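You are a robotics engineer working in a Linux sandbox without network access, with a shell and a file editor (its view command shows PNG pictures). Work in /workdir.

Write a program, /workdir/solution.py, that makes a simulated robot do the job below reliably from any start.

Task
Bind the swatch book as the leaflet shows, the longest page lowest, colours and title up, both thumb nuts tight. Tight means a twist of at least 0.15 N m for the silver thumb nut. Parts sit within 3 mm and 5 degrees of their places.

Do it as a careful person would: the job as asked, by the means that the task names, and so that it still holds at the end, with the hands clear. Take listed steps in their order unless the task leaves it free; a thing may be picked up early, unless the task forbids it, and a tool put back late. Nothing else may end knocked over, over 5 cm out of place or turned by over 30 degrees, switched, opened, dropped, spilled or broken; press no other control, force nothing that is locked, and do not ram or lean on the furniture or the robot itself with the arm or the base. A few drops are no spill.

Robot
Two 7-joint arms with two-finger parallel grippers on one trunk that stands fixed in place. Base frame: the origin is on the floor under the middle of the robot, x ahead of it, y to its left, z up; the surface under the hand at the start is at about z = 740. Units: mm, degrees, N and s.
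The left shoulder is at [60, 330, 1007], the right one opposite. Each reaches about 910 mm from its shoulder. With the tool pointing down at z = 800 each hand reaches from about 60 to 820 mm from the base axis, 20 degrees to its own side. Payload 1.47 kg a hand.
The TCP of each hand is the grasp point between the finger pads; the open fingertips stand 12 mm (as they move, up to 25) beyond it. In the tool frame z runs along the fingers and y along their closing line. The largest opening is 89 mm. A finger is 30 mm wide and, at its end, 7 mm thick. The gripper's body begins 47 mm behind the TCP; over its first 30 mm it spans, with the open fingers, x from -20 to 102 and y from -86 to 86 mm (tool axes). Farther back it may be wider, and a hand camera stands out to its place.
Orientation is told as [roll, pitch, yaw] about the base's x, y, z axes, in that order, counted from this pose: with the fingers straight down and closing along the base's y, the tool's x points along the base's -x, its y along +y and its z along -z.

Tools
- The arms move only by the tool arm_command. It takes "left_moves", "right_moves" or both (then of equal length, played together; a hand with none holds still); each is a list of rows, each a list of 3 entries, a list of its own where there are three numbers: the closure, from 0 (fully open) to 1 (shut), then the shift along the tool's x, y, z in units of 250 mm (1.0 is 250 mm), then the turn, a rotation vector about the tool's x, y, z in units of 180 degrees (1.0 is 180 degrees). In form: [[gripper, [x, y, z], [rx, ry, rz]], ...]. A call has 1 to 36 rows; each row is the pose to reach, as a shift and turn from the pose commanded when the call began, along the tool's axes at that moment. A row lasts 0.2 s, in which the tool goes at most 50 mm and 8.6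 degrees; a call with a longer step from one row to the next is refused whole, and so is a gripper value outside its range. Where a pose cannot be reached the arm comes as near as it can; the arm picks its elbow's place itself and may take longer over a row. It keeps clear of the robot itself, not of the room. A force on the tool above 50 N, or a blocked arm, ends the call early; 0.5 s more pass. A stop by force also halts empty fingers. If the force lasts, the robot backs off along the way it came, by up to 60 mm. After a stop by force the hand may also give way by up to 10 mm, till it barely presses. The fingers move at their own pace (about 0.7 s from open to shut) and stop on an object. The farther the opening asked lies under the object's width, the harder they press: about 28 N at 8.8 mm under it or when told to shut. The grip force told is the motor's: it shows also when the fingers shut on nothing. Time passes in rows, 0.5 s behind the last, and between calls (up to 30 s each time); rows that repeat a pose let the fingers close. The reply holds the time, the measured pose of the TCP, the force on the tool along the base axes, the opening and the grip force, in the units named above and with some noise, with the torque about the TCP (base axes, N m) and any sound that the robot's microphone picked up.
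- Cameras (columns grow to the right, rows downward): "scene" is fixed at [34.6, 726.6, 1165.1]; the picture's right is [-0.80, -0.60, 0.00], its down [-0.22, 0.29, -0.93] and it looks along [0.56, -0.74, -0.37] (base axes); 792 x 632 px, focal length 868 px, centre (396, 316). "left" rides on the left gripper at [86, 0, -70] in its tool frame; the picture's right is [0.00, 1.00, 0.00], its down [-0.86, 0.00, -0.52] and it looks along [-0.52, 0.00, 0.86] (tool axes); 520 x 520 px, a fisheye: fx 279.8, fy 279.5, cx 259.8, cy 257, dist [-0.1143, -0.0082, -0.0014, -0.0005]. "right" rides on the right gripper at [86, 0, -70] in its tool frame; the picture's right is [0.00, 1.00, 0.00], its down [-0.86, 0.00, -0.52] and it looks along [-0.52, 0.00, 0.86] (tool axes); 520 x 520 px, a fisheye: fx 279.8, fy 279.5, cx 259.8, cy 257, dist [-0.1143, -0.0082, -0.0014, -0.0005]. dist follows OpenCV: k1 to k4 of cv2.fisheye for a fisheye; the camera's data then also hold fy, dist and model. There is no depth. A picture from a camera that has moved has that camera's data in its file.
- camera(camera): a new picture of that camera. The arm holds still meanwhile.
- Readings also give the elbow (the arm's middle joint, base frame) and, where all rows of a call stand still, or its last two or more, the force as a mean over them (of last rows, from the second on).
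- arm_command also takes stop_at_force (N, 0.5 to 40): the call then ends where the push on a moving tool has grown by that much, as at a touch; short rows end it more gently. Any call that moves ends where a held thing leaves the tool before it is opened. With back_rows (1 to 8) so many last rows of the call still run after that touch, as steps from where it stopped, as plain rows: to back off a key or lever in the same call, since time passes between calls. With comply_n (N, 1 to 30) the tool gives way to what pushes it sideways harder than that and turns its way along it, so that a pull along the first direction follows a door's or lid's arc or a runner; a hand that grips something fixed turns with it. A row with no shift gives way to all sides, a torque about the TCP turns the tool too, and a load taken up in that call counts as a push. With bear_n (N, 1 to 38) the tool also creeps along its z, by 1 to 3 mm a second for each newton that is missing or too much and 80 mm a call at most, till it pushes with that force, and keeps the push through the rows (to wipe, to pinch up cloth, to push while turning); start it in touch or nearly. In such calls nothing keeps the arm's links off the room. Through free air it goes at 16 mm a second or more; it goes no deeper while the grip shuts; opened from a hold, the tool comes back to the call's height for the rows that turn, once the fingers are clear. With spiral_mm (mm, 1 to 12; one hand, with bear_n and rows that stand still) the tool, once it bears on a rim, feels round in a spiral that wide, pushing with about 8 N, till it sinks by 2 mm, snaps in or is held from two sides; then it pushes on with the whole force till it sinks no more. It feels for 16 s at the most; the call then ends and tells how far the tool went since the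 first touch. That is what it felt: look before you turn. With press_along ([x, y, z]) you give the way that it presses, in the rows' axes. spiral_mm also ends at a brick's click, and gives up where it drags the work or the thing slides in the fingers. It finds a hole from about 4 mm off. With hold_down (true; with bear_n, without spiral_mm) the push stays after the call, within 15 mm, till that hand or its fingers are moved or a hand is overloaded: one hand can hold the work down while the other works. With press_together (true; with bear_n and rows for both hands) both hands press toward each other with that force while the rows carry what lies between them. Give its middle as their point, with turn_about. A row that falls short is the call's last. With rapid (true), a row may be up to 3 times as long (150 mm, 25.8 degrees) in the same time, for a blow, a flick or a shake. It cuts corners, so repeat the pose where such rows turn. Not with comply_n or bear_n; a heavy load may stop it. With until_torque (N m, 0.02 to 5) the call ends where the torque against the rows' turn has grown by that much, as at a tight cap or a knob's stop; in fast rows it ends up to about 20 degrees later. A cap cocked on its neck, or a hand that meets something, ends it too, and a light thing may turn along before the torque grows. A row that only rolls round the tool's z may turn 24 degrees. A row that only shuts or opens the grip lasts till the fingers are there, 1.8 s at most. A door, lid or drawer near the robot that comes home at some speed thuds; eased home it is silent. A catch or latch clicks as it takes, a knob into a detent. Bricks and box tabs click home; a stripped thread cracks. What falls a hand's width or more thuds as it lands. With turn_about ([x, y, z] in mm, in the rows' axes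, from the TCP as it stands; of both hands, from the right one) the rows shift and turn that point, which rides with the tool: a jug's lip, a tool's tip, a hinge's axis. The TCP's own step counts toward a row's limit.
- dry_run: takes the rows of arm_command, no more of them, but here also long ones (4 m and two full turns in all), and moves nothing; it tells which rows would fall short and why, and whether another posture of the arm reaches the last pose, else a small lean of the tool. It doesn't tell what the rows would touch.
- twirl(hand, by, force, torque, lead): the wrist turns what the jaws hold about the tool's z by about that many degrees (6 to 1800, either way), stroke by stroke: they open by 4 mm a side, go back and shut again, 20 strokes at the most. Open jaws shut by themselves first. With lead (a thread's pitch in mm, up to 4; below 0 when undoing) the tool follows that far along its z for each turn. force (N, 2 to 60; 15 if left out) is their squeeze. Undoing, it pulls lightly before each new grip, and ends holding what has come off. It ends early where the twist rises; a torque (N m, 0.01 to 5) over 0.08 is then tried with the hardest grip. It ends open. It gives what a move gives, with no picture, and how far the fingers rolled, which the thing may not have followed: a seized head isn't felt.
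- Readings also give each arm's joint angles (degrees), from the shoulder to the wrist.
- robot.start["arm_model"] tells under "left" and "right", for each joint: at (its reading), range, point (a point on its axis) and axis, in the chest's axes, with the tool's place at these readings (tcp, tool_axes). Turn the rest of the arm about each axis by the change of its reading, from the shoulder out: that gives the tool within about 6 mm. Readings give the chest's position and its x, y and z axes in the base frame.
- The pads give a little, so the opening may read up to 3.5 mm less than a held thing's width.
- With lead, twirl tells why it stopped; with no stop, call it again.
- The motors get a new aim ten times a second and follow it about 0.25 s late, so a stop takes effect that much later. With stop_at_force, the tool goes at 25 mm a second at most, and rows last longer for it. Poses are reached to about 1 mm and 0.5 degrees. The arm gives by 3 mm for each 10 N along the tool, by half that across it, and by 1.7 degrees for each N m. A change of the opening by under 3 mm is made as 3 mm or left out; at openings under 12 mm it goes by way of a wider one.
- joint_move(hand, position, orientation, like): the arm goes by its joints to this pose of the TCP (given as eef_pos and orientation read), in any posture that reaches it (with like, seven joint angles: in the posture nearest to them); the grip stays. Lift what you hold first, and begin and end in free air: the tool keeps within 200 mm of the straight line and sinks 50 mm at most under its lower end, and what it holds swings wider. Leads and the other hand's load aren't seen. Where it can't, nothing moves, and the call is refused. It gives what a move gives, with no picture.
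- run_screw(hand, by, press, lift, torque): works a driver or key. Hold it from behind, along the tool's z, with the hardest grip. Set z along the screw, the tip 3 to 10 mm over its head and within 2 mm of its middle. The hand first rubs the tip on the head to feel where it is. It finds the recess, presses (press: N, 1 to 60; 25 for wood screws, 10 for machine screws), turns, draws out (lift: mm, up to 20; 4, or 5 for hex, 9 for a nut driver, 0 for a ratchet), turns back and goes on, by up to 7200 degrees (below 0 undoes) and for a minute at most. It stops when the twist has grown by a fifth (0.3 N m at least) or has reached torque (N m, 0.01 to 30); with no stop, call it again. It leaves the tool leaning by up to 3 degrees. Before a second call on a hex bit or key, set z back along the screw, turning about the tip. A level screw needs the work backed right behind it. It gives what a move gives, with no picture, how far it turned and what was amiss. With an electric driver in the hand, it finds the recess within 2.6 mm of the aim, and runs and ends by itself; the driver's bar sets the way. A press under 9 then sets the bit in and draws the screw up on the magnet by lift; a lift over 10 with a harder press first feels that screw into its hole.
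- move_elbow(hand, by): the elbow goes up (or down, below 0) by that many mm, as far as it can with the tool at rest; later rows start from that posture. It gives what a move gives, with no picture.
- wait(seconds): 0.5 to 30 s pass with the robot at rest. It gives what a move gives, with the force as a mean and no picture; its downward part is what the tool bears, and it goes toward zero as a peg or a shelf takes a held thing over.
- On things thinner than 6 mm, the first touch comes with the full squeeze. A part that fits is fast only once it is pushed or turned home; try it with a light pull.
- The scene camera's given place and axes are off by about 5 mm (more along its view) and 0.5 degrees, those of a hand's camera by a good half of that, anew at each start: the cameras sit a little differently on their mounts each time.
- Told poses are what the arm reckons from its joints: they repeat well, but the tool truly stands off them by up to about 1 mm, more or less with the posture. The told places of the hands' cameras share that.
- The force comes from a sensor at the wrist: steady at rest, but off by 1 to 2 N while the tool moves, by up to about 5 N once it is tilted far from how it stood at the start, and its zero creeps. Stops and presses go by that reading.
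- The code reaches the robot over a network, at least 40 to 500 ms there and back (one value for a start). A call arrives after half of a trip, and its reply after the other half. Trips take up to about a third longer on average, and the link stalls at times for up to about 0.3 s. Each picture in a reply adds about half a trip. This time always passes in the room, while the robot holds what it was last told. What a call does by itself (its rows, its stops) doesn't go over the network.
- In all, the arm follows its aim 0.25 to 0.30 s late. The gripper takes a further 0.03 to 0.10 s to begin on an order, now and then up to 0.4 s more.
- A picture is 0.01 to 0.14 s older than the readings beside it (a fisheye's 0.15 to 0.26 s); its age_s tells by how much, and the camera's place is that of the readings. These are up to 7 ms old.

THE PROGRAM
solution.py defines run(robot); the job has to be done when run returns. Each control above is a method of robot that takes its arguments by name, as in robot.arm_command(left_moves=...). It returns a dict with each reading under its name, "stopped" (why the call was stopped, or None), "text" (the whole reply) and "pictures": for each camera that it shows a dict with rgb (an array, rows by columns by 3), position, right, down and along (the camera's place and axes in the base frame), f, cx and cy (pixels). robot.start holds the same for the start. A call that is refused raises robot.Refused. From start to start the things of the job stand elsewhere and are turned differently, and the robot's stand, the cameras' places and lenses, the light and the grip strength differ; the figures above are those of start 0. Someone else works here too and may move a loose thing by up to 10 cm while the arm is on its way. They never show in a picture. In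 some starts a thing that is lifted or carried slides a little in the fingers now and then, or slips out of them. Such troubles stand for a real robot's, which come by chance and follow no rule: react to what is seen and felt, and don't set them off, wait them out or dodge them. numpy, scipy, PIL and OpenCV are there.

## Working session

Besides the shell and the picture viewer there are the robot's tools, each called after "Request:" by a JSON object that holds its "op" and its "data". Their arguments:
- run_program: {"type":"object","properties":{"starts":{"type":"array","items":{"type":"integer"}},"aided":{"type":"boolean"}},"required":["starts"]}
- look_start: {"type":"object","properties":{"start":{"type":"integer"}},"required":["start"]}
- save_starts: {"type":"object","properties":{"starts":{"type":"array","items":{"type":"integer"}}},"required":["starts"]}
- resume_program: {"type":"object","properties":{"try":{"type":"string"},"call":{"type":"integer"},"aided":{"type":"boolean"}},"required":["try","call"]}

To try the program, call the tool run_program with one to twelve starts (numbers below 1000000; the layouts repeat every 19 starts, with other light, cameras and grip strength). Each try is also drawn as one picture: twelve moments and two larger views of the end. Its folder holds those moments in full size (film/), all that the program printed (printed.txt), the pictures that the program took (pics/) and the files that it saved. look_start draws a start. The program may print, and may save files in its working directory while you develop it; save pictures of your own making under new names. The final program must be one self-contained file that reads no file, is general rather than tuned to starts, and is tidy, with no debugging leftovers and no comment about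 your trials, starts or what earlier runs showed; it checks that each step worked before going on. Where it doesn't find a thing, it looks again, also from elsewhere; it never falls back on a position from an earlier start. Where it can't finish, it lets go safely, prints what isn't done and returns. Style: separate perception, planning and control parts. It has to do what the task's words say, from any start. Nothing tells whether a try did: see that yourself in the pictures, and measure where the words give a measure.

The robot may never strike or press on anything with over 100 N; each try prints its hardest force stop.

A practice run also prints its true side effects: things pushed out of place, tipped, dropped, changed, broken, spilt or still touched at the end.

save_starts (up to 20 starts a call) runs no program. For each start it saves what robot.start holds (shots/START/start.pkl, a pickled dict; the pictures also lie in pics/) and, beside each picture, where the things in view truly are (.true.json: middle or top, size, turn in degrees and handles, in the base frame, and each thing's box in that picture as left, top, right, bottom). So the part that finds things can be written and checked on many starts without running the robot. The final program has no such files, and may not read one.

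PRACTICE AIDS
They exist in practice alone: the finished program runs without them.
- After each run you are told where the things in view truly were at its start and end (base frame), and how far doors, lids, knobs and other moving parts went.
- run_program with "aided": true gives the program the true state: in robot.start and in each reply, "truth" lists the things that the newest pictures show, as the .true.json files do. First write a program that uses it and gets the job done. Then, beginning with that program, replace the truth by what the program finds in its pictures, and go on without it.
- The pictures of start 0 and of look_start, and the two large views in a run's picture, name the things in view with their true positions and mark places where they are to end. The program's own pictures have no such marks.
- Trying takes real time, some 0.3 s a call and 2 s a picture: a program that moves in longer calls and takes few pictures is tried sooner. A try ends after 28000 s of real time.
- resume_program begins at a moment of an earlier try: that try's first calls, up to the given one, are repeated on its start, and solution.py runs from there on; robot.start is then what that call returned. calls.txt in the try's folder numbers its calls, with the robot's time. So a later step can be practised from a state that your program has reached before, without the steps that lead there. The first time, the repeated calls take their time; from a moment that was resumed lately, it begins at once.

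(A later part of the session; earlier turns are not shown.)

```bash
cd /workdir/dev; ls -la; cat build.sh; cat b.py; wc -l p*.py
```

```text
total 273644
drwxr-xr-x 5 agent agent      4096 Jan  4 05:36 .
drwxr-xr-x 9 agent agent      4096 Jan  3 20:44 ..
-rw-r--r-- 1 agent agent      2007 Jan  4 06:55 a.py
-rw-r--r-- 1 agent agent      1182 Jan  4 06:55 b.py
drwxr-xr-x 2 agent agent      4096 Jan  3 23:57 bak
drwxr-xr-x 2 agent agent      4096 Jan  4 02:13 bak2
drwxr-xr-x 2 agent agent      4096 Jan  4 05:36 bak3
-rw-r--r-- 1 agent agent      2045 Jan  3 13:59 base.py
-rwxr-xr-x 1 agent agent       337 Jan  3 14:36 build.sh
-rw-r--r-- 1 agent agent      1665 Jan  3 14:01 cam.py
-rw-r--r-- 1 agent agent      1563 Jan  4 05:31 camstats.py
-rw-r--r-- 1 agent agent      3121 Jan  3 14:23 corr.pkl
-rw-r--r-- 1 agent agent       474 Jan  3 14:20 data.py
-rw-r--r-- 1 agent agent      1607 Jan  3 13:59 e1.py
-rw-r--r-- 1 agent agent      2194 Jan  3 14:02 e2.py
-rw-r--r-- 1 agent agent      1423 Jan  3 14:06 e3.py
-rw-r--r-- 1 agent agent      2228 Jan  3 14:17 e4.py
-rw-r--r-- 1 agent agent       435 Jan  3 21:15 ed.py
-rw-r--r-- 1 agent agent       843 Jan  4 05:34 fitstat.py
-rwxr-xr-x 1 agent agent       538 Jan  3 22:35 lg.sh
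-rw-r--r-- 1 agent agent      1207 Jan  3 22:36 mkres.py
-rw-r--r-- 1 agent agent      4670 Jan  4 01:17 nut3d.py
-rw-r--r-- 1 agent agent 278502788 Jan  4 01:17 nutsets.pkl
-rw-r--r-- 1 agent agent       798 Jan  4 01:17 nutsets.py
-rw-r--r-- 1 agent agent      6460 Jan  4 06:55 p0_geometry.py
-rw-r--r-- 1 agent agent     29419 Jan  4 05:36 p1_perception.py
-rw-r--r-- 1 agent agent     15028 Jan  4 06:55 p2_planning.py
-rw-r--r-- 1 agent agent     30339 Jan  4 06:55 p3_control.py
-rw-r--r-- 1 agent agent     27517 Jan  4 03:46 r.pkl
-rw-r--r-- 1 agent agent      2616 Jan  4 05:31 rp.py
-rwxr-xr-x 1 agent agent       249 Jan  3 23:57 says.sh
-rw-r--r-- 1 agent agent       888 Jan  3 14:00 sheet.py
-rw-r--r-- 1 agent agent       503 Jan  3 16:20 t1.py
-rw-r--r-- 1 agent agent       825 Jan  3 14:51 t2.py
-rw-r--r-- 1 agent agent      2164 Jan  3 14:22 t_cal.py
-rw-r--r-- 1 agent agent      1656 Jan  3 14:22 t_cal2.py
-rw-r--r-- 1 agent agent      1107 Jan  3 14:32 t_col.py
-rw-r--r-- 1 agent agent       716 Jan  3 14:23 t_cov.py
-rw-r--r-- 1 agent agent      1535 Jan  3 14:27 t_lay.py
-rw-r--r-- 1 agent agent       686 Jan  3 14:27 t_nut0.py
-rw-r--r-- 1 agent agent      1442 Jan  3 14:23 t_parts.py
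-rw-r--r-- 1 agent agent      1719 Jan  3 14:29 t_search.py
-rw-r--r-- 1 agent agent       482 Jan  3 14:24 t_sv.py
-rw-r--r-- 1 agent agent      1755 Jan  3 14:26 t_title.py
-rw-r--r-- 1 agent agent   1393050 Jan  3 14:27 title.pkl
-rw-r--r-- 1 agent agent      1036 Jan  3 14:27 title.txt
-rw-r--r-- 1 agent agent      4206 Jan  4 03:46 wrap.py
-rw-r--r-- 1 agent agent      1004 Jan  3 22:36 x_base.py
-rw-r--r-- 1 agent agent      2485 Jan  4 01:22 x_drop.py
-rw-r--r-- 1 agent agent      2061 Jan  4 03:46 x_fault.py
-rw-r--r-- 1 agent agent       469 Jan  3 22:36 x_step.py
#!/bin/bash
# build.sh [final | extra dev files]
cd /workdir/dev
if [ "$1" = final ]; then cat p0_geometry.py p1_perception.py p2_planning.py p3_control.py > ../solution.py
else cat p0_geometry.py p1_perception.py p2_planning.py p3_control.py wrap.py "$@" > ../solution.py; fi
python -m py_compile ../solution.py && wc -l ../solution.py
from rp import *
st=pickle.load(open('/workdir/shots/0/start.pkl','rb'))
R=[Reach(np.array(st['chest position'])+st['arm_model'][h]['point'][0],s) for h,s in (('left',1),('right',-1))]
seen=set()
for d in sorted(glob.glob('/workdir/runs/01[67]*')+glob.glob('/workdir/runs/023*')):
    s=int(d.split('start')[1])%19
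    if s in seen: continue
    seen.add(s); L=open(d+'/log.txt').read().split('\n'); P=lambda t:(lambda m:Pose(turn(Z,float(m[2])),eval(m[1])))(re.search(r'(\[.*?\]) yaw (\S+)',[l for l in L if t in l][0]))
    b=Bench(bound=list(LEAVES)); b.board=P('search_board'); b.rails={l:P('survey '+l.name).at_height(759) for l in LEAVES}; b.put(BACK,lying(BACK,P('survey book back')))
    b.nuts=[Pose(t=(*p,762)) for p in eval(re.search(r'(\[.*\])',[l for l in L if 'upright_nuts' in l][0])[1])]
    for n in b.nuts:
        reach=min(R,key=lambda r:np.linalg.norm(r.shoulder-n.t)); t0=time.time(); g=plan_grip(reach,b,NUT,n); dt=time.time()-t0; w=plan_way_inward(b,g,Load(NUT,g.inv()@n,n))
        print(f"{s}:{(b.board.inv()@n.t)[1]:.0f}>{np.linalg.norm(w[1].t-w[0].t) if w else 0:.0f}"+('!off' if np.linalg.norm((g.inv()@NUT.middle(n))[:2])>5 else ''),end=' ')
print(dt)
  183 p0_geometry.py
  569 p1_perception.py
  326 p2_planning.py
  656 p3_control.py
 1734 total
```

```bash
cd /workdir/dev; cat p0_geometry.py; sed -n 1,330p p1_perception.py
```

```text
"""Binds a swatch book: four pages and a cover go over the posts of the back, then two thumb nuts.

Units are mm, degrees and N. A part's frame has its origin in the middle of its top face and z up;
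a plate's x runs along its length and its y towards the spine.
"""
from collections import Counter
from dataclasses import dataclass, field
from itertools import dropwhile, product, takewhile

import cv2
import numpy as np
from scipy.ndimage import gaussian_filter1d
from scipy.spatial.transform import Rotation

# ======================================================================================
# Geometry
# ======================================================================================

X, Y, Z = np.eye(3)
DOWN = np.diag([-1.0, 1.0, -1.0])  # the tool's axes with the fingers straight down, at no yaw


def unit(v):
    return v / np.maximum(np.linalg.norm(v, axis=-1, keepdims=True), 1e-9)


def turn(axis, degrees):
    return Rotation.from_rotvec(np.asarray(axis, float) * degrees, degrees=True).as_matrix()


def heading(v):
    return float(np.degrees(np.arctan2(v[1], v[0])))


def wrapped(degrees):
    return (degrees + 180.0) % 360.0 - 180.0


def angle_between(a, b):
    return float(np.degrees(np.arctan2(np.linalg.norm(np.cross(a, b)), a @ b)))


def shortest_turn(a, b):
    """The smallest rotation that takes direction a to direction b."""
    return turn(unit(np.cross(a, b)), angle_between(a, b))


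class Pose:
    """A rigid placement. `a @ b` composes two poses; `a @ points` places points."""

    def __init__(self, R=np.eye(3), t=(0.0, 0.0, 0.0)):
        self.R, self.t = np.array(R, float), np.array(t, float)

    def __matmul__(self, other):
        if isinstance(other, Pose):
            return Pose(self.R @ other.R, self.R @ other.t + self.t)
        return np.asarray(other, float) @ self.R.T + self.t

    def inv(self):
        return Pose(self.R.T, -self.R.T @ self.t)

    def moved(self, shift):
        return Pose(self.R, self.t + shift)

    def at_height(self, z):
        return Pose(self.R, [self.t[0], self.t[1], z])

    def nudged(self, step):
        """Shifted by step[:3] and turned by the rotation vector step[3:6], both in its own frame."""
        return self @ Pose(turn(step[3:6], 1.0), step[:3])

    def turned(self, R, about):
        return Pose(R @ self.R, about + R @ (self.t - about))

    def levelled(self):
        return Pose(turn(Z, self.yaw), self.t)

    @property
    def yaw(self):
        return heading(self.R[:, 0])

    @property
    def tilt(self):
        return angle_between(self.R[:, 2], Z)


@dataclass
class Box:
    pose: Pose
    low: tuple
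    high: tuple

    def hides(self, eye, points):
        """Which of the points lie behind this box, seen from the eye."""
        to_box = self.pose.inv()
        start, way = to_box @ eye, (points - eye) @ self.pose.R
        way = np.where(np.abs(way) < 1e-9, 1e-9, way)
        a, b = (np.array(self.low) - start) / way, (np.array(self.high) - start) / way
        enter, leave = np.minimum(a, b).max(-1), np.maximum(a, b).min(-1)
        return (enter < leave) & (leave > 0) & (enter < 1)

    def distance(self, points):
        """How far points are from the box; for those inside it, below 0, how far they are from its top."""
        local = self.pose.inv() @ points
        outside = np.linalg.norm(local - np.clip(local, self.low, self.high), axis=-1)
        return np.where(outside > 0, outside, local[..., 2] - self.high[2])

    def points(self):
        return self.pose @ list(product(*np.linspace(self.low, self.high, 4).T))


# ======================================================================================
# The parts and the gripper
# ======================================================================================

@dataclass(frozen=True)
class Part:
    name: str
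    look: str
    width: float
    thickness: float
    length: float = 150.0
    corner: float = 4.0
    spine: float = 13.0

    def holes(self):
        """The middles of the two holes (of the two posts, for the back) in the top face."""
        y = self.width / 2 - self.spine
        return np.array([[-POST_SPAN / 2, y, 0.0], [POST_SPAN / 2, y, 0.0]])

    def middle(self, pose):
        return pose @ (-self.thickness / 2 * Z)

    def box(self, pose, margin=0.0, below=0.0):
        half = np.array([self.length, self.width]) / 2 + margin
        return Box(pose, (*-half, -self.thickness - below), (*half, 0.0))


BOARD = Part("project board", "board", 300.0, 8.0, length=720.0, corner=1.0)
BACK = Part("book back", "wood", 71.0, 6.0, length=156.0, corner=5.0, spine=15.0)
PAGES = [Part("blue page", "blue", 59.0, 3.0), Part("teal page", "teal", 51.0, 3.0),
         Part("orange page", "orange", 43.0, 3.0), Part("pink page", "pink", 35.0, 3.0)]
COVER = Part("cover", "black", 27.0, 4.0)
LEAVES = PAGES + [COVER]
NUT = Part("thumb nut", "light", 24.0, 14.0, length=24.0)
POST_SPAN, POST_HEIGHT, POST_RADIUS, HOLE_RADIUS = 100.0, 25.0, 3.0, 3.7
NUT_DISC, NUT_CHAMFER, NUT_PITCH = 9.0, 1.0, 1.0  # a nut is a knurled disc on a narrower boss
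BOSS_RADIUS, BORE_RADIUS = 7.0, 3.1
POST_TIP = 3.0  # the unthreaded end of a post, which a nut slips over
RAIL_HEIGHT, RAIL_SPAN = 11.0, 90.0
TABLE_Z = 740.0
BOARD_Z = TABLE_Z + BOARD.thickness

MAX_OPENING = 88.8


def lying(part, pose):
    """The pose of a part that lies flat on the board there."""
    return pose.levelled().at_height(BOARD_Z + part.thickness)


def finger_reach(opening):
    """How far the fingertips stand beyond the TCP; they swing on 55 mm links."""
    sideways = 35.5 - (MAX_OPENING - opening) / 2
    return float(np.sqrt(55.0 ** 2 - sideways ** 2)) - 30.2


def hand_boxes(tool, opening):
    """A gripper with its camera."""
    return gripper_boxes(tool, opening) + [Box(tool, (60, -22, -100), (105, 22, -66))]


def gripper_boxes(tool, opening):
    """Body, fingers and links of a gripper as boxes."""
    half, tip = opening / 2, finger_reach(opening)
    boxes = [Box(tool, (-40, -60, -260), (45, 60, -52))]
    for side in (-1, 1):
        for x, y, z in (((-16.5, 16.5), (half - 1, half + 9), (tip - 18, tip + 1)),
                        ((-17, 17), (half - 1, half + 15), (tip - 45, tip - 18)),
                        ((-22, 22), (half - 3, half + 50), (-55, tip - 45))):
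            low, high = sorted((side * y[0], side * y[1]))
            boxes.append(Box(tool, (x[0], low, z[0]), (x[1], high, z[1])))
    return boxes


# ======================================================================================
# Perception: pictures
# ======================================================================================

HUES = {"blue": 247.0, "teal": 205.0, "orange": 60.0, "pink": 10.0}
BOARD_GREY = np.float32([0.972, 0.972, 1.056])

# The title in the middle of the cover, 1 mm to a character, with the spine at the top.
TITLE = np.float32([[".:+#".index(ink) for ink in line] for line in reversed([
    "..................................................................",
    ".............:++...................................+#:............",
    ".............+#+:.........................+#+.....:##+............",
    "............:++::........................:+++.....+++:............",
    "...:+:......++++:........................++::....:+++:............",
    "...+#:......+++:.........................++::....:#++.............",
    "....:......:##+:.......:................:##+:..:.:#+:....::...:...",
    "..:++:+++#+:#####:....++..+::++:++.:###+####++##++#+##::###:.##:..",
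    "..:#+:####+:#+++#:...:#+..++:++:#++++++.:+:.:+++++#+#+:++++::##...",
    "..:#+:##++::##+++....+##:.+++#+:+##+::+.:+..:+...+#++::+#+::+##+..",
    "..:#++#+++++#+##:...:+:+++##+##+:.++:+++##+:+#+:+##:+++##::+++##:.",
    "..:####::####++##:..+++#####+:#+..:##+##:+#########:+#######+###:.",
    "...::::..::.:..::.....:+:................................:...:+:..",
    "..................................................................",
])])


def camera_pose(picture):
    axes = np.array([picture["right"], picture["down"], picture["along"]], float).T
    left, _, right = np.linalg.svd(axes)
    return Pose(left @ right, picture["position"])


def balanced(rgb, gains):
    """A picture with gains on its colours; they fade towards the highlights, which may be clipped."""
    return rgb * (gains + (1 - gains) * (rgb / 255) ** 4)


def look_map(rgb, look):
    """A picture that is high where a surface of that look is."""
    red, green, blue = np.moveaxis(rgb, -1, 0)
    light, redness, yellowness = (red + green + blue) / 3, red - green, (red + green) / 2 - blue
    if look in HUES:
        c, s = np.cos(np.radians(HUES[look])), np.sin(np.radians(HUES[look]))
        return np.maximum(c * redness + s * yellowness - 0.7 * np.abs(c * yellowness - s * redness), 0)
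    if look == "black":
        # Where it shines it is as light as the board, but still a little redder.
        return 2 * np.clip(redness, -10, 10) - light - np.maximum(np.hypot(redness, yellowness) - 15, 0)
    return {"wood": 0.5 * light + 0.7 * yellowness, "board": -light, "light": light}[look]


class View:
    """One picture of a hand camera, with the tool's pose and the boxes that stand in front of it."""

    def __init__(self, picture, correction, gains, tool, blockers):
        self.tool = tool
        self.told = camera_pose(picture)
        self.pose = self.told @ correction
        self.rgb = balanced(np.asarray(picture["rgb"], np.float32), gains)
        self.focal = np.array([picture["f"], picture["fy"]], float)
        self.centre = np.array([picture["cx"], picture["cy"]], float)
        self.distortion = np.array(picture["dist"], float)
        self.blockers = list(blockers)
        self._maps = {}

    def balance(self, board):
        """Takes out the colour cast, so that the board shows its own grey; returns the gains that did so."""
        points = grid(board, BOARD.length - 20, BOARD.width - 20, 6.0)
        colours = np.abs(sample(self.rgb, self.project(points))[self.sees(points)]) + 1
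        gains = BOARD_GREY / np.median(colours / colours.mean(-1, keepdims=True), axis=0)
        self.rgb, self._maps = balanced(self.rgb, gains), {}
        return gains

    def map(self, look):
        if look not in self._maps:
            self._maps[look] = look_map(self.rgb, look).astype(np.float32)
        return self._maps[look]

    def project(self, points, pose=None):
        pose = pose or self.pose
        q = (points - pose.t) @ pose.R
        radial = np.maximum(np.hypot(q[..., 0], q[..., 1]), 1e-9)
        angle = np.minimum(np.arctan2(radial, q[..., 2]), 1.4)
        bent = angle * np.polyval([*self.distortion[::-1], 1.0], angle ** 2)
        return q[..., :2] * (bent / radial)[..., None] * self.focal + self.centre

    def sees(self, points, blockers=()):
        seen = np.linalg.norm(self.project(points) - self.centre, axis=-1) < 0.475 * len(self.rgb)
        for box in [*self.blockers, *blockers]:
            seen &= ~box.hides(self.pose.t, points)
        return seen

    def values(self, look, points):
        return sample(self.map(look), self.project(points))

    def pixels_per_mm(self, point):
        return self.focal[0] / np.linalg.norm(point - self.pose.t)


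def sample(image, pixels):
    pixels = pixels.astype(np.float32)
    return cv2.remap(image, pixels[..., 0], pixels[..., 1], cv2.INTER_CUBIC, borderMode=cv2.BORDER_REPLICATE)


def grid(pose, length, width, step):
    """Points over a rectangle in the pose's xy plane; columns run along x, rows along y."""
    x, y = np.meshgrid(np.arange(-length / 2, length / 2 + 1e-6, step), np.arange(-width / 2, width / 2 + 1e-6, step))
    return pose @ np.stack([x, y, np.zeros_like(x)], -1)


def pattern_scores(view, pattern, step, pose, reach):
    """How well a pattern of light in the pose's plane fits when shifted by up to `reach` (x, y) mm."""
    size = (np.array(pattern.shape[::-1]) - 1 + 2 * np.ceil(np.asarray(reach) / step)) * step
    return cv2.matchTemplate(view.values("light", grid(pose, *size, step)), pattern, cv2.TM_CCOEFF_NORMED)


def best_shift(scores, step):
    """The highest score, and its shift from the middle of the scores in mm."""
    row, column = np.unravel_index(np.argmax(scores[1:-1, 1:-1]), np.array(scores.shape) - 2)
    near = scores[row:row + 3, column:column + 3]
    cell = np.array([column + parabola_top(*near[1]), row + parabola_top(*near[:, 1])]) + 1
    return float(near[1, 1]), np.append(cell - (np.array(scores.shape[::-1]) - 1) / 2, 0.0) * step


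def parabola_top(before, top, after):
    return np.clip(0.5 * (before - after) / np.minimum(before - 2 * top + after, -1e-6), -1, 1)


# ======================================================================================
# Perception: fitting a part's edges to pictures
# ======================================================================================

@dataclass
class Contour:
    """Edge points of a part in its own frame. `sign` is 1 where the look map falls outwards, 0 where
    it may go either way; `group` tells the outline (0) from holes (1)."""
    points: np.ndarray
    normals: np.ndarray
    tangents: np.ndarray
    sign: np.ndarray
    group: np.ndarray

    def only(self, keep):
        return Contour(*(column[keep] for column in vars(self).values()))

    def in_picture(self, view, pose):
        """The pixels of the points, and the way that the edge runs there."""
        at = view.project(pose @ self.points)
        return at, unit(view.project(pose @ (self.points + 0.1 * self.tangents)) - at)


def circle(count):
    angles = (np.arange(count) + 0.5) * 2 * np.pi / count
    return np.stack([np.cos(angles), np.sin(angles), np.zeros(count)], -1)


def plate_contour(plate, eye):
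    """The edges of a plate that tell its place, for an eye given in the plate's frame."""
    points, normals = [], []
    margin = 0.2 if plate in PAGES else 0.0  # a page's colour stops just short of its rim
    for normal, out, span in ((X, plate.length, plate.width), (Y, plate.width, plate.length)):
        free = span / 2 - plate.corner - 1
        along = np.linspace(-free, free, int(np.clip(free, 12, 60)))[:, None] * np.cross(Z, normal)
        for side in (-1, 1):
            points.append(side * normal * (out / 2 - margin) + along)
            normals.append(np.tile(side * normal, (len(along), 1)))
    outline = sum(map(len, points))
    if plate in LEAVES:
        for hole in plate.holes():
            points.append(hole + HOLE_RADIUS * circle(16))
            normals.append(-circle(16))
    points, normals = np.vstack(points), np.vstack(normals)
    group = (np.arange(len(points)) >= outline).astype(int)
    sign = np.ones(len(points))
    if plate is COVER:
        # Its side faces are black like its top, so its edge is where the side face ends.
        side_seen = ((eye - points) * normals).sum(-1) > 0
        points[side_seen & (group == 0), 2] = -plate.thickness
        sign[group == 1] = 0
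    return Contour(points, normals, np.cross(Z, normals), sign, group)


def nut_hides(eye, points):
    """Which points of a nut lie behind its own body; all in the nut's frame."""
    rays = points[:, None] + np.arange(1, NUT.width, 1.5)[:, None] * unit(eye - points)[:, None]
    radial, depth = np.linalg.norm(rays[..., :2], axis=-1), -rays[..., 2]
    radius = np.where(depth < NUT_DISC - 0.6, NUT.width / 2 - 0.5, BOSS_RADIUS - 0.3)
    return ((depth > 0.6) & (depth < NUT.thickness - 0.6) & (radial < radius)).any(1)


def nut_contour(eye):
    """The edges of a nut that show to an eye given in the nut's frame."""
    sight, near, radius = unit(eye), unit(eye * (1, 1, 0)), NUT.width / 2
    flat, inward, mouth = (0 * Z, -Z, 0 * Z) if eye[2] > -NUT_DISC / 2 else (-NUT_DISC * Z, Z, -NUT.thickness * Z)
    rim, far_rim, boss, bore = circle(40), circle(32)[circle(32) @ sight > 0.35], circle(24), circle(20)
    shining = NUT_CHAMFER * (0.6 + 0.4 * rim @ near)[:, None]  # so much of the chamfer looks like the flat
    rings = [(flat + (radius - NUT_CHAMFER) * rim + shining * (rim + inward), rim, 0),
             (flat + radius * far_rim + (NUT_DISC - NUT_CHAMFER) * inward, far_rim, 0),
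             (BOSS_RADIUS * boss - (NUT.thickness - 0.3) * Z, boss, 0)]
    if abs(sight[2]) > 0.35:
        rings.append((mouth + BORE_RADIUS * bore, -bore, 1))
    edges = [(points, normals, np.cross(Z, normals), np.full(len(points), group)) for points, normals, group in rings]
    for flank in np.outer((-1, 1), np.cross(Z, near)) if abs(sight[2]) < 0.75 else ():
        depths = np.array([2, 3.7, 5.3, 7, 10.5, 12.5])[:, None]
        points = np.where(depths < NUT_DISC, radius, BOSS_RADIUS) * flank - depths * Z
        edges.append((points, np.tile(flank, (6, 1)), np.tile(Z, (6, 1)), np.zeros(6, int)))
    points, normals, tangents, group = map(np.concatenate, zip(*edges))
    return Contour(points, normals, tangents, 1.0 * group, group).only(~nut_hides(eye, points))


@dataclass
class Matches:
    """Edges found in one view, each across its contour point's line in the picture."""
    view: View
    points: np.ndarray
    pixels: np.ndarray
    across: np.ndarray
    weights: np.ndarray
    group: np.ndarray

    def misses(self, pose, camera=None):
        return ((self.view.project(pose @ self.points, camera) - self.pixels) * self.across).sum(-1)


def match_edges(view, look, contour, pose, reach, weakest):
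    """Looks for an edge within `reach` mm of each contour point."""
    reach = max(reach * view.pixels_per_mm(pose.t), 2.0)
    at, along = contour.in_picture(view, pose)
    across = np.stack([-along[:, 1], along[:, 0]], -1)
    outward = view.project(pose @ (contour.points + 0.1 * contour.normals)) - at
    across *= np.where((across * outward).sum(-1) < 0, -1.0, 1.0)[:, None]
    offsets = np.arange(-np.ceil(reach) - 3, np.ceil(reach) + 3.1, 0.5)
    line = at[:, None] + offsets[:, None] * across[:, None]
    spread = np.where(contour.group == 0, 1.0, 0.4)[:, None, None] * along[:, None]
    profile = np.mean([sample(view.map(look), line + k * spread) for k in (-2, -1, 0, 1, 2)], 0)
    fall = -2 * gaussian_filter1d(profile, 1.4, axis=1, order=1, mode="nearest")
    fall = np.where(contour.sign[:, None] == 0, np.abs(fall), fall * contour.sign[:, None])
    peak = (fall >= np.roll(fall, 1, 1)) & (fall > np.roll(fall, -1, 1)) & (np.abs(offsets) <= reach)
    best = np.argmax(np.where(peak, fall * (1 - 0.5 * (offsets / reach) ** 2), -1), 1).clip(1, len(offsets) - 2)
    rows = np.arange(len(at))
    fraction = parabola_top(fall[rows, best - 1], fall[rows, best], fall[rows, best + 1])
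    weights = np.where(peak[rows, best], np.clip(fall[rows, best] / weakest - 0.5, 0, 1), 0)
    return Matches(view, contour.points, at + (offsets[best] + 0.5 * fraction)[:, None] * across, across,
                   weights, contour.group)


def match_title(view, pose, reach):
    """Finds each third of the cover's title, and tells it as strong edges to all four sides."""
    found = []
    ways = np.tile([[1.0, 0.0], [-1.0, 0.0], [0.0, 1.0], [0.0, -1.0]], (6, 1))
    for k, third in enumerate(np.hsplit(cv2.resize(TITLE, None, fx=2, fy=2), 3)):
        middle = np.array([(k - 1) * TITLE.shape[1] / 3, 0.0, 0.0])
        if view.sees(pose @ middle):
            score, shift = best_shift(pattern_scores(view, third, 0.5, pose @ Pose(t=middle), [reach + 1] * 2), 0.5)
            same = np.ones((len(ways), 1))
            found.append(Matches(view, same * middle, same * view.project(pose @ (middle + shift)), ways,
                                 same[:, 0] * np.clip(5 * score - 2.5, 0, 1), same[:, 0] * 2))
    return found


def match_plate(view, plate, pose, reach, blockers=()):
    contour = plate_contour(plate, pose.inv() @ view.pose.t)
    contour = contour.only(view.sees(pose @ contour.points, blockers))
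    found = match_title(view, pose, reach) if plate is COVER else []
    if len(contour.points) >= 8 and (plate is not COVER or reach <= 2):  # the cover's edges are faint
        found.append(match_edges(view, plate.look, contour, pose, reach, 2.0 if plate is COVER else 6.0))
    return found


def match_nut(view, pose, reach):
    contour = nut_contour(pose.inv() @ view.pose.t)
    contour = contour.only(view.sees(pose @ contour.points))
    return [match_edges(view, NUT.look, contour, pose, reach, 4.0)] if len(contour.points) >= 8 else []


def robust_solve(misses, weights, start, sigma, scale, rounds=3):
    """Gauss-Newton on pixel misses, with Cauchy weights and a prior that holds the unknowns near zero."""
    x, sigma = np.array(start, float), np.asarray(sigma, float)
    for _ in range(rounds):
        miss = misses(x)
        jacobian = np.stack([(misses(x + 1e-3 * e) - miss) * 1e3 for e in np.eye(len(x))], -1)
        w = weights / (1 + (miss / scale) ** 2) / max(scale, 0.7) ** 2
        normal = jacobian.T @ (w[:, None] * jacobian) + np.diag(sigma ** -2.0)
        x -= np.linalg.solve(normal, jacobian.T @ (w * miss) + x / sigma ** 2)
    return x, np.sqrt(np.diag(np.linalg.inv(normal)))


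@dataclass
class Fit:
    """A fitted pose, the shares of the outline and of the marks (holes or title) that were found, the
    number of contour points in sight, and the uncertainty of each coordinate."""
    pose: Pose
    outline: float
    marks: float
    count: int
    doubt: np.ndarray

    @property
    def sure(self):
        """Whether enough of the outline was found, and on enough sides to fix the place."""
        return self.outline > 0.6 and max(self.doubt[:2]) < 0.4


def fit_edges(views, match, guess, sigma, first_reach):
    """Moves a guessed pose onto the edges that match(view, pose, reach) finds, with an ever shorter reach."""
    x = np.zeros(7)
    for reach in [r for r in (12, 8, 5, 5, 3, 2) if r <= first_reach] + [1.2, 0.8, 0.6]:
        found = [m for view in views for m in match(view, guess.nudged(x), reach)]
        if not found:
            return Fit(guess, 0.0, 0.0, 0, np.full(6, np.inf))

        def misses(x):
            # The last unknown is the blur's spread of all edges.
            return np.concatenate([m.misses(guess.nudged(x)) + x[6] for m in found])

        weights = np.concatenate([m.weights for m in found])
        x, doubt = robust_solve(misses, weights, x, [*sigma, 0.25], max(0.5, 0.6 * reach))
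    hit = weights * (np.abs(misses(x)) < 0.9)
    group = np.concatenate([m.group for m in found])
    shares = [float(hit[group == g].mean()) if (group == g).any() else 0.0 for g in (0, group.max())]
    return Fit(guess.nudged(x), *shares, len(hit), doubt[:6])


FREE = (20, 20, 10, 8, 8, 10)


def fit_plate(views, plate, guess, sigma=FREE, reach=5.0, blockers=()):
    if plate is COVER:  # too narrow for its roll to show
        sigma = np.minimum(sigma, (np.inf, np.inf, np.inf, 1.0, np.inf, np.inf))
```

```bash
cd /workdir/dev; sed -n 330,569p p1_perception.py
```

```text
        sigma = np.minimum(sigma, (np.inf, np.inf, np.inf, 1.0, np.inf, np.inf))
    return fit_edges(views, lambda view, pose, r: match_plate(view, plate, pose, r, blockers), guess, sigma, reach)


def fit_nut(views, guess, sigma, reach=2.0):
    return fit_edges(views, match_nut, guess, sigma, reach)


def fit_camera_mount(views, plate, guess):
    """The correction of a hand camera's told pose that makes all views of a lying plate agree.

    Returns it with the plate's pose and the smallest share of edges that a view then finds."""
    x = np.zeros(13)
    sigma = [20, 20, 10, 3, 3, 10, 5, 5, 5, 1, 1, 1, 0.25]
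    for reach in (8, 5, 3, 2, 1.2, 0.8, 0.8):
        for view in views:
            view.pose = view.told @ Pose().nudged(x[6:12])
        found = [m for view in views for m in match_plate(view, plate, guess.nudged(x), reach)]

        def misses(x):
            pose, correction = guess.nudged(x), Pose().nudged(x[6:12])
            return [m.misses(pose, m.view.told @ correction) + x[12] for m in found]

        weights = np.concatenate([m.weights for m in found])
        x, _ = robust_solve(lambda x: np.concatenate(misses(x)), weights, x, sigma, max(0.7, 0.6 * reach))
    agreement = min(np.mean(m.weights * (np.abs(miss) < 1.5)) for m, miss in zip(found, misses(x)))
    return Pose().nudged(x[6:12]), guess.nudged(x), float(agreement)


# ======================================================================================
# Perception: searching for parts
# ======================================================================================

def merged_values(views, look, points):
    """The look at each point, from the nearest view that sees it; neutral where none does."""
    values, nearest = np.full(points.shape[:2], np.nan, np.float32), np.full(points.shape[:2], np.inf)
    for view in views:
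        distance = np.where(view.sees(points), np.linalg.norm(points - view.pose.t, axis=-1), np.inf)
        values = np.where(distance < nearest, view.values(look, points), values)
        nearest = np.minimum(nearest, distance)
    seen = np.isfinite(nearest)
    return np.where(seen, values, np.median(values[seen]) if seen.any() else 0.0).astype(np.float32)


def peaks(scores, apart, count):
    """Rows and columns of the highest scores that lie some cells apart."""
    tops = np.argwhere(scores >= cv2.dilate(scores, np.ones((2 * apart + 1,) * 2, np.uint8)))
    return [tuple(top) for top in tops[np.argsort(-scores[tuple(tops.T)])[:count]]]


def plate_scores(values, plate, yaw, step):
    """How well a plate with that yaw fits at each cell of a top view."""
    def mean(image, where):
        return cv2.filter2D(image, -1, np.float32(where / where.sum()), borderType=cv2.BORDER_REPLICATE)

    span = 2 * step * np.ceil(np.hypot(plate.length, plate.width) / 2 / step + 4)
    x, y, _ = np.moveaxis(np.abs(grid(Pose(turn(Z, -yaw)), span, span, step)), -1, 0)
    beyond = np.maximum(x - plate.length / 2, y - plate.width / 2) / step
    if plate is COVER:  # a light bar in an even, dark face
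        face = (beyond < -0.8) & (np.abs(x - POST_SPAN / 2) > NUT.width / 2)
        title = (x < TITLE.shape[1] / 2 - 2) & (y < 4)
        level = mean(values, face)
        return (mean(values, title) - level) / (np.sqrt(np.abs(mean(values ** 2, face) - level ** 2)) + 0.1 * level + 3)
    return mean(values, (beyond < 0) & (beyond > -5)) - mean(values, (beyond > 0) & (beyond < 3))


def plate_candidates(views, plate, area, size, count=3):
    """Level poses, within a rectangle of that size in the area's plane, where the plate may lie."""
    step, yaws = (4.0, np.arange(-30, 31, 1.5)) if plate is BOARD else (2.5, np.arange(0, 180, 4))
    points = grid(area, *size, step)
    values = merged_values(views, "light" if plate is COVER else plate.look, points)
    scores = np.stack([plate_scores(values, plate, yaw, step) for yaw in yaws])
    return [Pose(area.R @ turn(Z, yaws[scores[:, row, column].argmax()]), points[row, column])
            for row, column in peaks(scores.max(0), 8, count)]


def has_colour(views, plate, pose):
    """Whether a page's face shows its own hue, or the face of another plate none of the pages' hues."""
    points = grid(pose, plate.length - 10, plate.width - 10, 3.0)
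    hues = np.hstack([[view.values(look, points)[view.sees(points)] for look in HUES] for view in views])
    if not hues.size:
        return False
    if plate in PAGES:
        return np.mean((hues.argmax(0) == list(HUES).index(plate.look)) & (hues.max(0) > 20)) > 0.7
    return np.mean(hues.max(0) > 85) < 0.1


def post_contrast(views, pose):
    """How much the back's posts stand out from what lies beside them, if it has this pose."""
    contrasts = []
    for view, foot in product(views, BACK.holes()):
        line = pose @ (foot + np.linspace(0.15, 0.9, 8)[:, None] * POST_HEIGHT * Z)
        aside = 2 * POST_RADIUS * unit(np.cross(view.pose.t - line[0], Z))
        left, middle, right = sample(view.rgb, view.project(np.stack([line - aside, line, line + aside])))
        if view.sees(line).all():
            contrasts.append(np.minimum(*(np.linalg.norm(middle - side, axis=-1) for side in (left, right))).mean())
    return float(np.mean(contrasts)) if contrasts else 0.0


def best_plate_fit(views, plate, guess, sigma=FREE):
    """The better fit near a guess, either way round; None if the plate isn't there."""
    def merit(fit):
        marks = post_contrast(views, fit.pose) / 200 if plate is BACK else fit.marks / (1 if plate is COVER else 3)
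        return fit.outline + marks

    fits = [fit_plate(views, plate, guess @ Pose(turn(Z, half_turn)), sigma, 8) for half_turn in (0, 180)]
    fits = [fit for fit in fits if fit.count > 40 and (fit.marks if plate is COVER else fit.outline) > 0.68
            and has_colour(views, plate, fit.pose)]
    return max(fits, key=merit, default=None)


def nut_pattern(radius):
    """A nut's face at 1 mm to a cell: light, with a dark bore, on a darker ground."""
    distance = np.linalg.norm(grid(Pose(), 2 * radius, 2 * radius, 1.0), axis=-1)
    return (np.clip(distance - BORE_RADIUS + 0.5, 0, 1) - 0.5 * np.clip(distance - NUT.width / 2 + 0.5, 0, 1)).astype(np.float32)


def clear_sight(view, points, margin, blockers=()):
    """Which points of a 1 mm grid are seen with so many mm to spare."""
    seen = cv2.resize(view.sees(points[::4, ::4], blockers).astype(np.uint8), points.shape[1::-1])
    return cv2.erode(seen, cv2.getStructuringElement(cv2.MORPH_ELLIPSE, (2 * margin + 1,) * 2))


def upright_nuts(views, area, size, count):
    """Points of the area's plane that look just like the face of an upright nut."""
    points = grid(area, *size, 1.0)
    scores = np.zeros(points.shape[:2], np.float32)
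    for view in views:
        whole, bore = (pattern_scores(view, nut_pattern(radius), 1.0, area, np.array(size) / 2) for radius in (16, 8))
        scores = np.maximum(scores, (whole + 0.5 * bore) * clear_sight(view, points, 13))
    return [points[cell] for cell in peaks(scores, 20, count) if scores[cell] > 1.15]


def small_things(views, area, size, known, count):
    """Points of the area's plane, away from the known boxes, with edges that run all ways; the plainest first."""
    points = grid(area, *size, 1.0)
    total, sightings = np.zeros((2, *points.shape[:2]), np.float32)
    for view in views:
        seen = clear_sight(view, points, 20, known)
        total += seen * np.abs(cv2.cornerMinEigenVal(np.log(view.values("light", points).clip(0) + 30), 19)) ** 0.5
        sightings += seen
    scores = cv2.GaussianBlur(total / (sightings + 0.5), None, 5)
    return [points[cell] for cell in peaks(scores, 25, count) if scores[cell] > 0.025]


def doubled(directions):
    """Picture directions at twice their angle, so that the two ways along an edge count alike."""
    x, y = np.moveaxis(directions, -1, 0)
    return np.stack([x * x - y * y, 2 * x * y], -1).astype(np.float32)


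class NutScorer:
    """Tells how well the edges in a view fit a nut with its middle at each of many points."""
    SPAN = 32  # pixels from a nut's middle within which all of it shows

    def __init__(self, view, middles):
        down, right = np.gradient(cv2.GaussianBlur(view.map(NUT.look), None, 0.7))
        edges = doubled(np.dstack([down, -right])) / (down ** 2 + right ** 2 + 36)[..., None]
        pixels = view.project(middles)
        corner = np.floor(pixels.min((0, 1))) - self.SPAN
        size = tuple(int(side) for side in pixels.max((0, 1)) - corner + self.SPAN + 2)
        self.edges = cv2.warpAffine(cv2.GaussianBlur(edges, None, 0.6), np.c_[np.eye(2), -corner], size)
        self.view, self.cells = view, np.float32(pixels - corner - self.SPAN)

    def scores(self, pose):
        at, along = nut_contour(pose.inv() @ self.view.pose.t).in_picture(self.view, pose)
        offsets = (at - self.view.project(NUT.middle(pose))).round().clip(-self.SPAN, self.SPAN)
        column, row = np.int32(offsets + self.SPAN).T
        pattern = np.zeros((2 * self.SPAN + 1, 2 * self.SPAN + 1, 2), np.float32)
        np.add.at(pattern, (row, column), doubled(along) / len(at) ** 0.75)
        return cv2.remap(cv2.matchTemplate(self.edges, pattern, cv2.TM_CCORR), self.cells, None, cv2.INTER_LINEAR)


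def tint(views, points):
    """How far from grey the views are, on average, at each point of a grid."""
    colours = np.array([sample(view.rgb, view.project(points)) for view in views])
    return np.mean(np.ptp(colours, axis=-1) / (np.abs(colours.mean(-1)) + 10), axis=0)


def nut_likeness(views, fit):
    """A nut mirrors the board, so that half of its outline may be missing; but it is always grey."""
    return fit.outline - tint(views, grid(Pose(t=NUT.middle(fit.pose)), 8, 8, 2.0)).mean()


def nut_fit_near(views, near, others):
    """What is most like a nut, however it lies, within 30 mm of a point and away from the other nuts."""
    middles = np.vstack([grid(Pose(t=near).at_height(z), 60, 60, 1.0) for z in np.arange(TABLE_Z + 4, BOARD_Z + 40, 1.5)])
    vacant = np.all([np.linalg.norm((middles - other)[..., :2], axis=-1) > 14 for other in others], axis=0)
    weights = vacant * np.clip(1.2 - tint(views, middles), 0.5, 1)
    scorers, guesses = [NutScorer(view, middles) for view in views], []
    for tilt in range(0, 181, 12):
        for way in np.linspace(0, 360, int(24 * np.sin(np.radians(tilt))) + 1, endpoint=False):
            pose = Pose(turn(Z, way) @ turn(Y, tilt), near) @ Pose(t=NUT.thickness / 2 * Z)
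            scores = weights * sum(scorer.scores(pose) for scorer in scorers)
            guesses.append((scores.max(), pose.moved(middles.reshape(-1, 3)[scores.argmax()] - near)))
    guesses.sort(key=lambda guess: -guess[0])
    fits = [fit_nut(views, guess, (5, 5, 5, 20, 20, 20), 1.2) for _, guess in guesses[:6]]
    return max(fits, key=lambda fit: (nut_likeness(views, fit) + fit.marks / 2) * fit.count ** 0.25)


def best_nut_fit(views, near, others):
    """The nut near a point that is none of the others, or None."""
    fit = nut_fit_near(views, near, others)
    if np.linalg.norm((NUT.middle(fit.pose) - near)[:2]) > 18:
        fit = nut_fit_near(views, NUT.middle(fit.pose), others)
    return fit if nut_likeness(views, fit) > 0.33 and fit.count > 80 else None


def settled_nut(views, pose):
    """A nut's pose, made level and set on the board where it nearly is so."""
    if abs(pose.R[2, 2]) < np.cos(np.radians(6)):
        return pose
    level = pose.turned(shortest_turn(pose.R[:, 2], np.sign(pose.R[2, 2]) * Z), pose.t)
    pose = fit_nut(views, level, (3, 3, 3, 0.1, 0.1, 0.1)).pose
    above = NUT.middle(pose)[2] - NUT.thickness / 2 - BOARD_Z
    return pose.moved(-above * Z) if -2.5 < above < 5 else pose


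def fit_held_nut(view, guess):
    """The nut between the fingers. One view doesn't tell how deep it sits, so that stays as guessed."""
    face = Pose(view.tool.R @ DOWN, guess.t)
    _, shift = best_shift(pattern_scores(view, nut_pattern(8), 1.0, face, (12, 3)), 1.0)
    square, tilted = (fit_nut([view], face @ Pose(t=shift), (3, 3, 0.05, 0.1, tilt, 0.1), 3) for tilt in (0.1, 8))
    return tilted if angle_between(tilted.pose.R[:, 2], face.R[:, 2]) > 4.5 else square


def search_plate(views, plate, area, size):
    """The plate anywhere in a rectangle of that size round the area's origin, or None."""
    fits = []
    for z in (BOARD_Z + plate.thickness,) + (() if plate is BACK else (BOARD_Z + RAIL_HEIGHT + plate.thickness,)):
        for guess in plate_candidates(views, plate, area.at_height(z), size):
            view = min(views, key=lambda v: np.linalg.norm(v.pose.t - guess.t) + 1e3 * (not v.sees(guess.t)))
            fits.append(best_plate_fit([view], plate, guess, (20, 20, 4, 4, 2, 10)))
    return max(filter(None, fits), key=lambda fit: fit.outline + fit.marks, default=None)


def search_board(views, area):
    guess = plate_candidates(views, BOARD, area, (1300, 760), 1)[0]
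    shares = [fit_plate([view], BOARD, guess, (30, 30, 4, 0.5, 0.5, 5), 12).outline for view in views]
    return guess if np.mean(shares) > 0.75 else None
```

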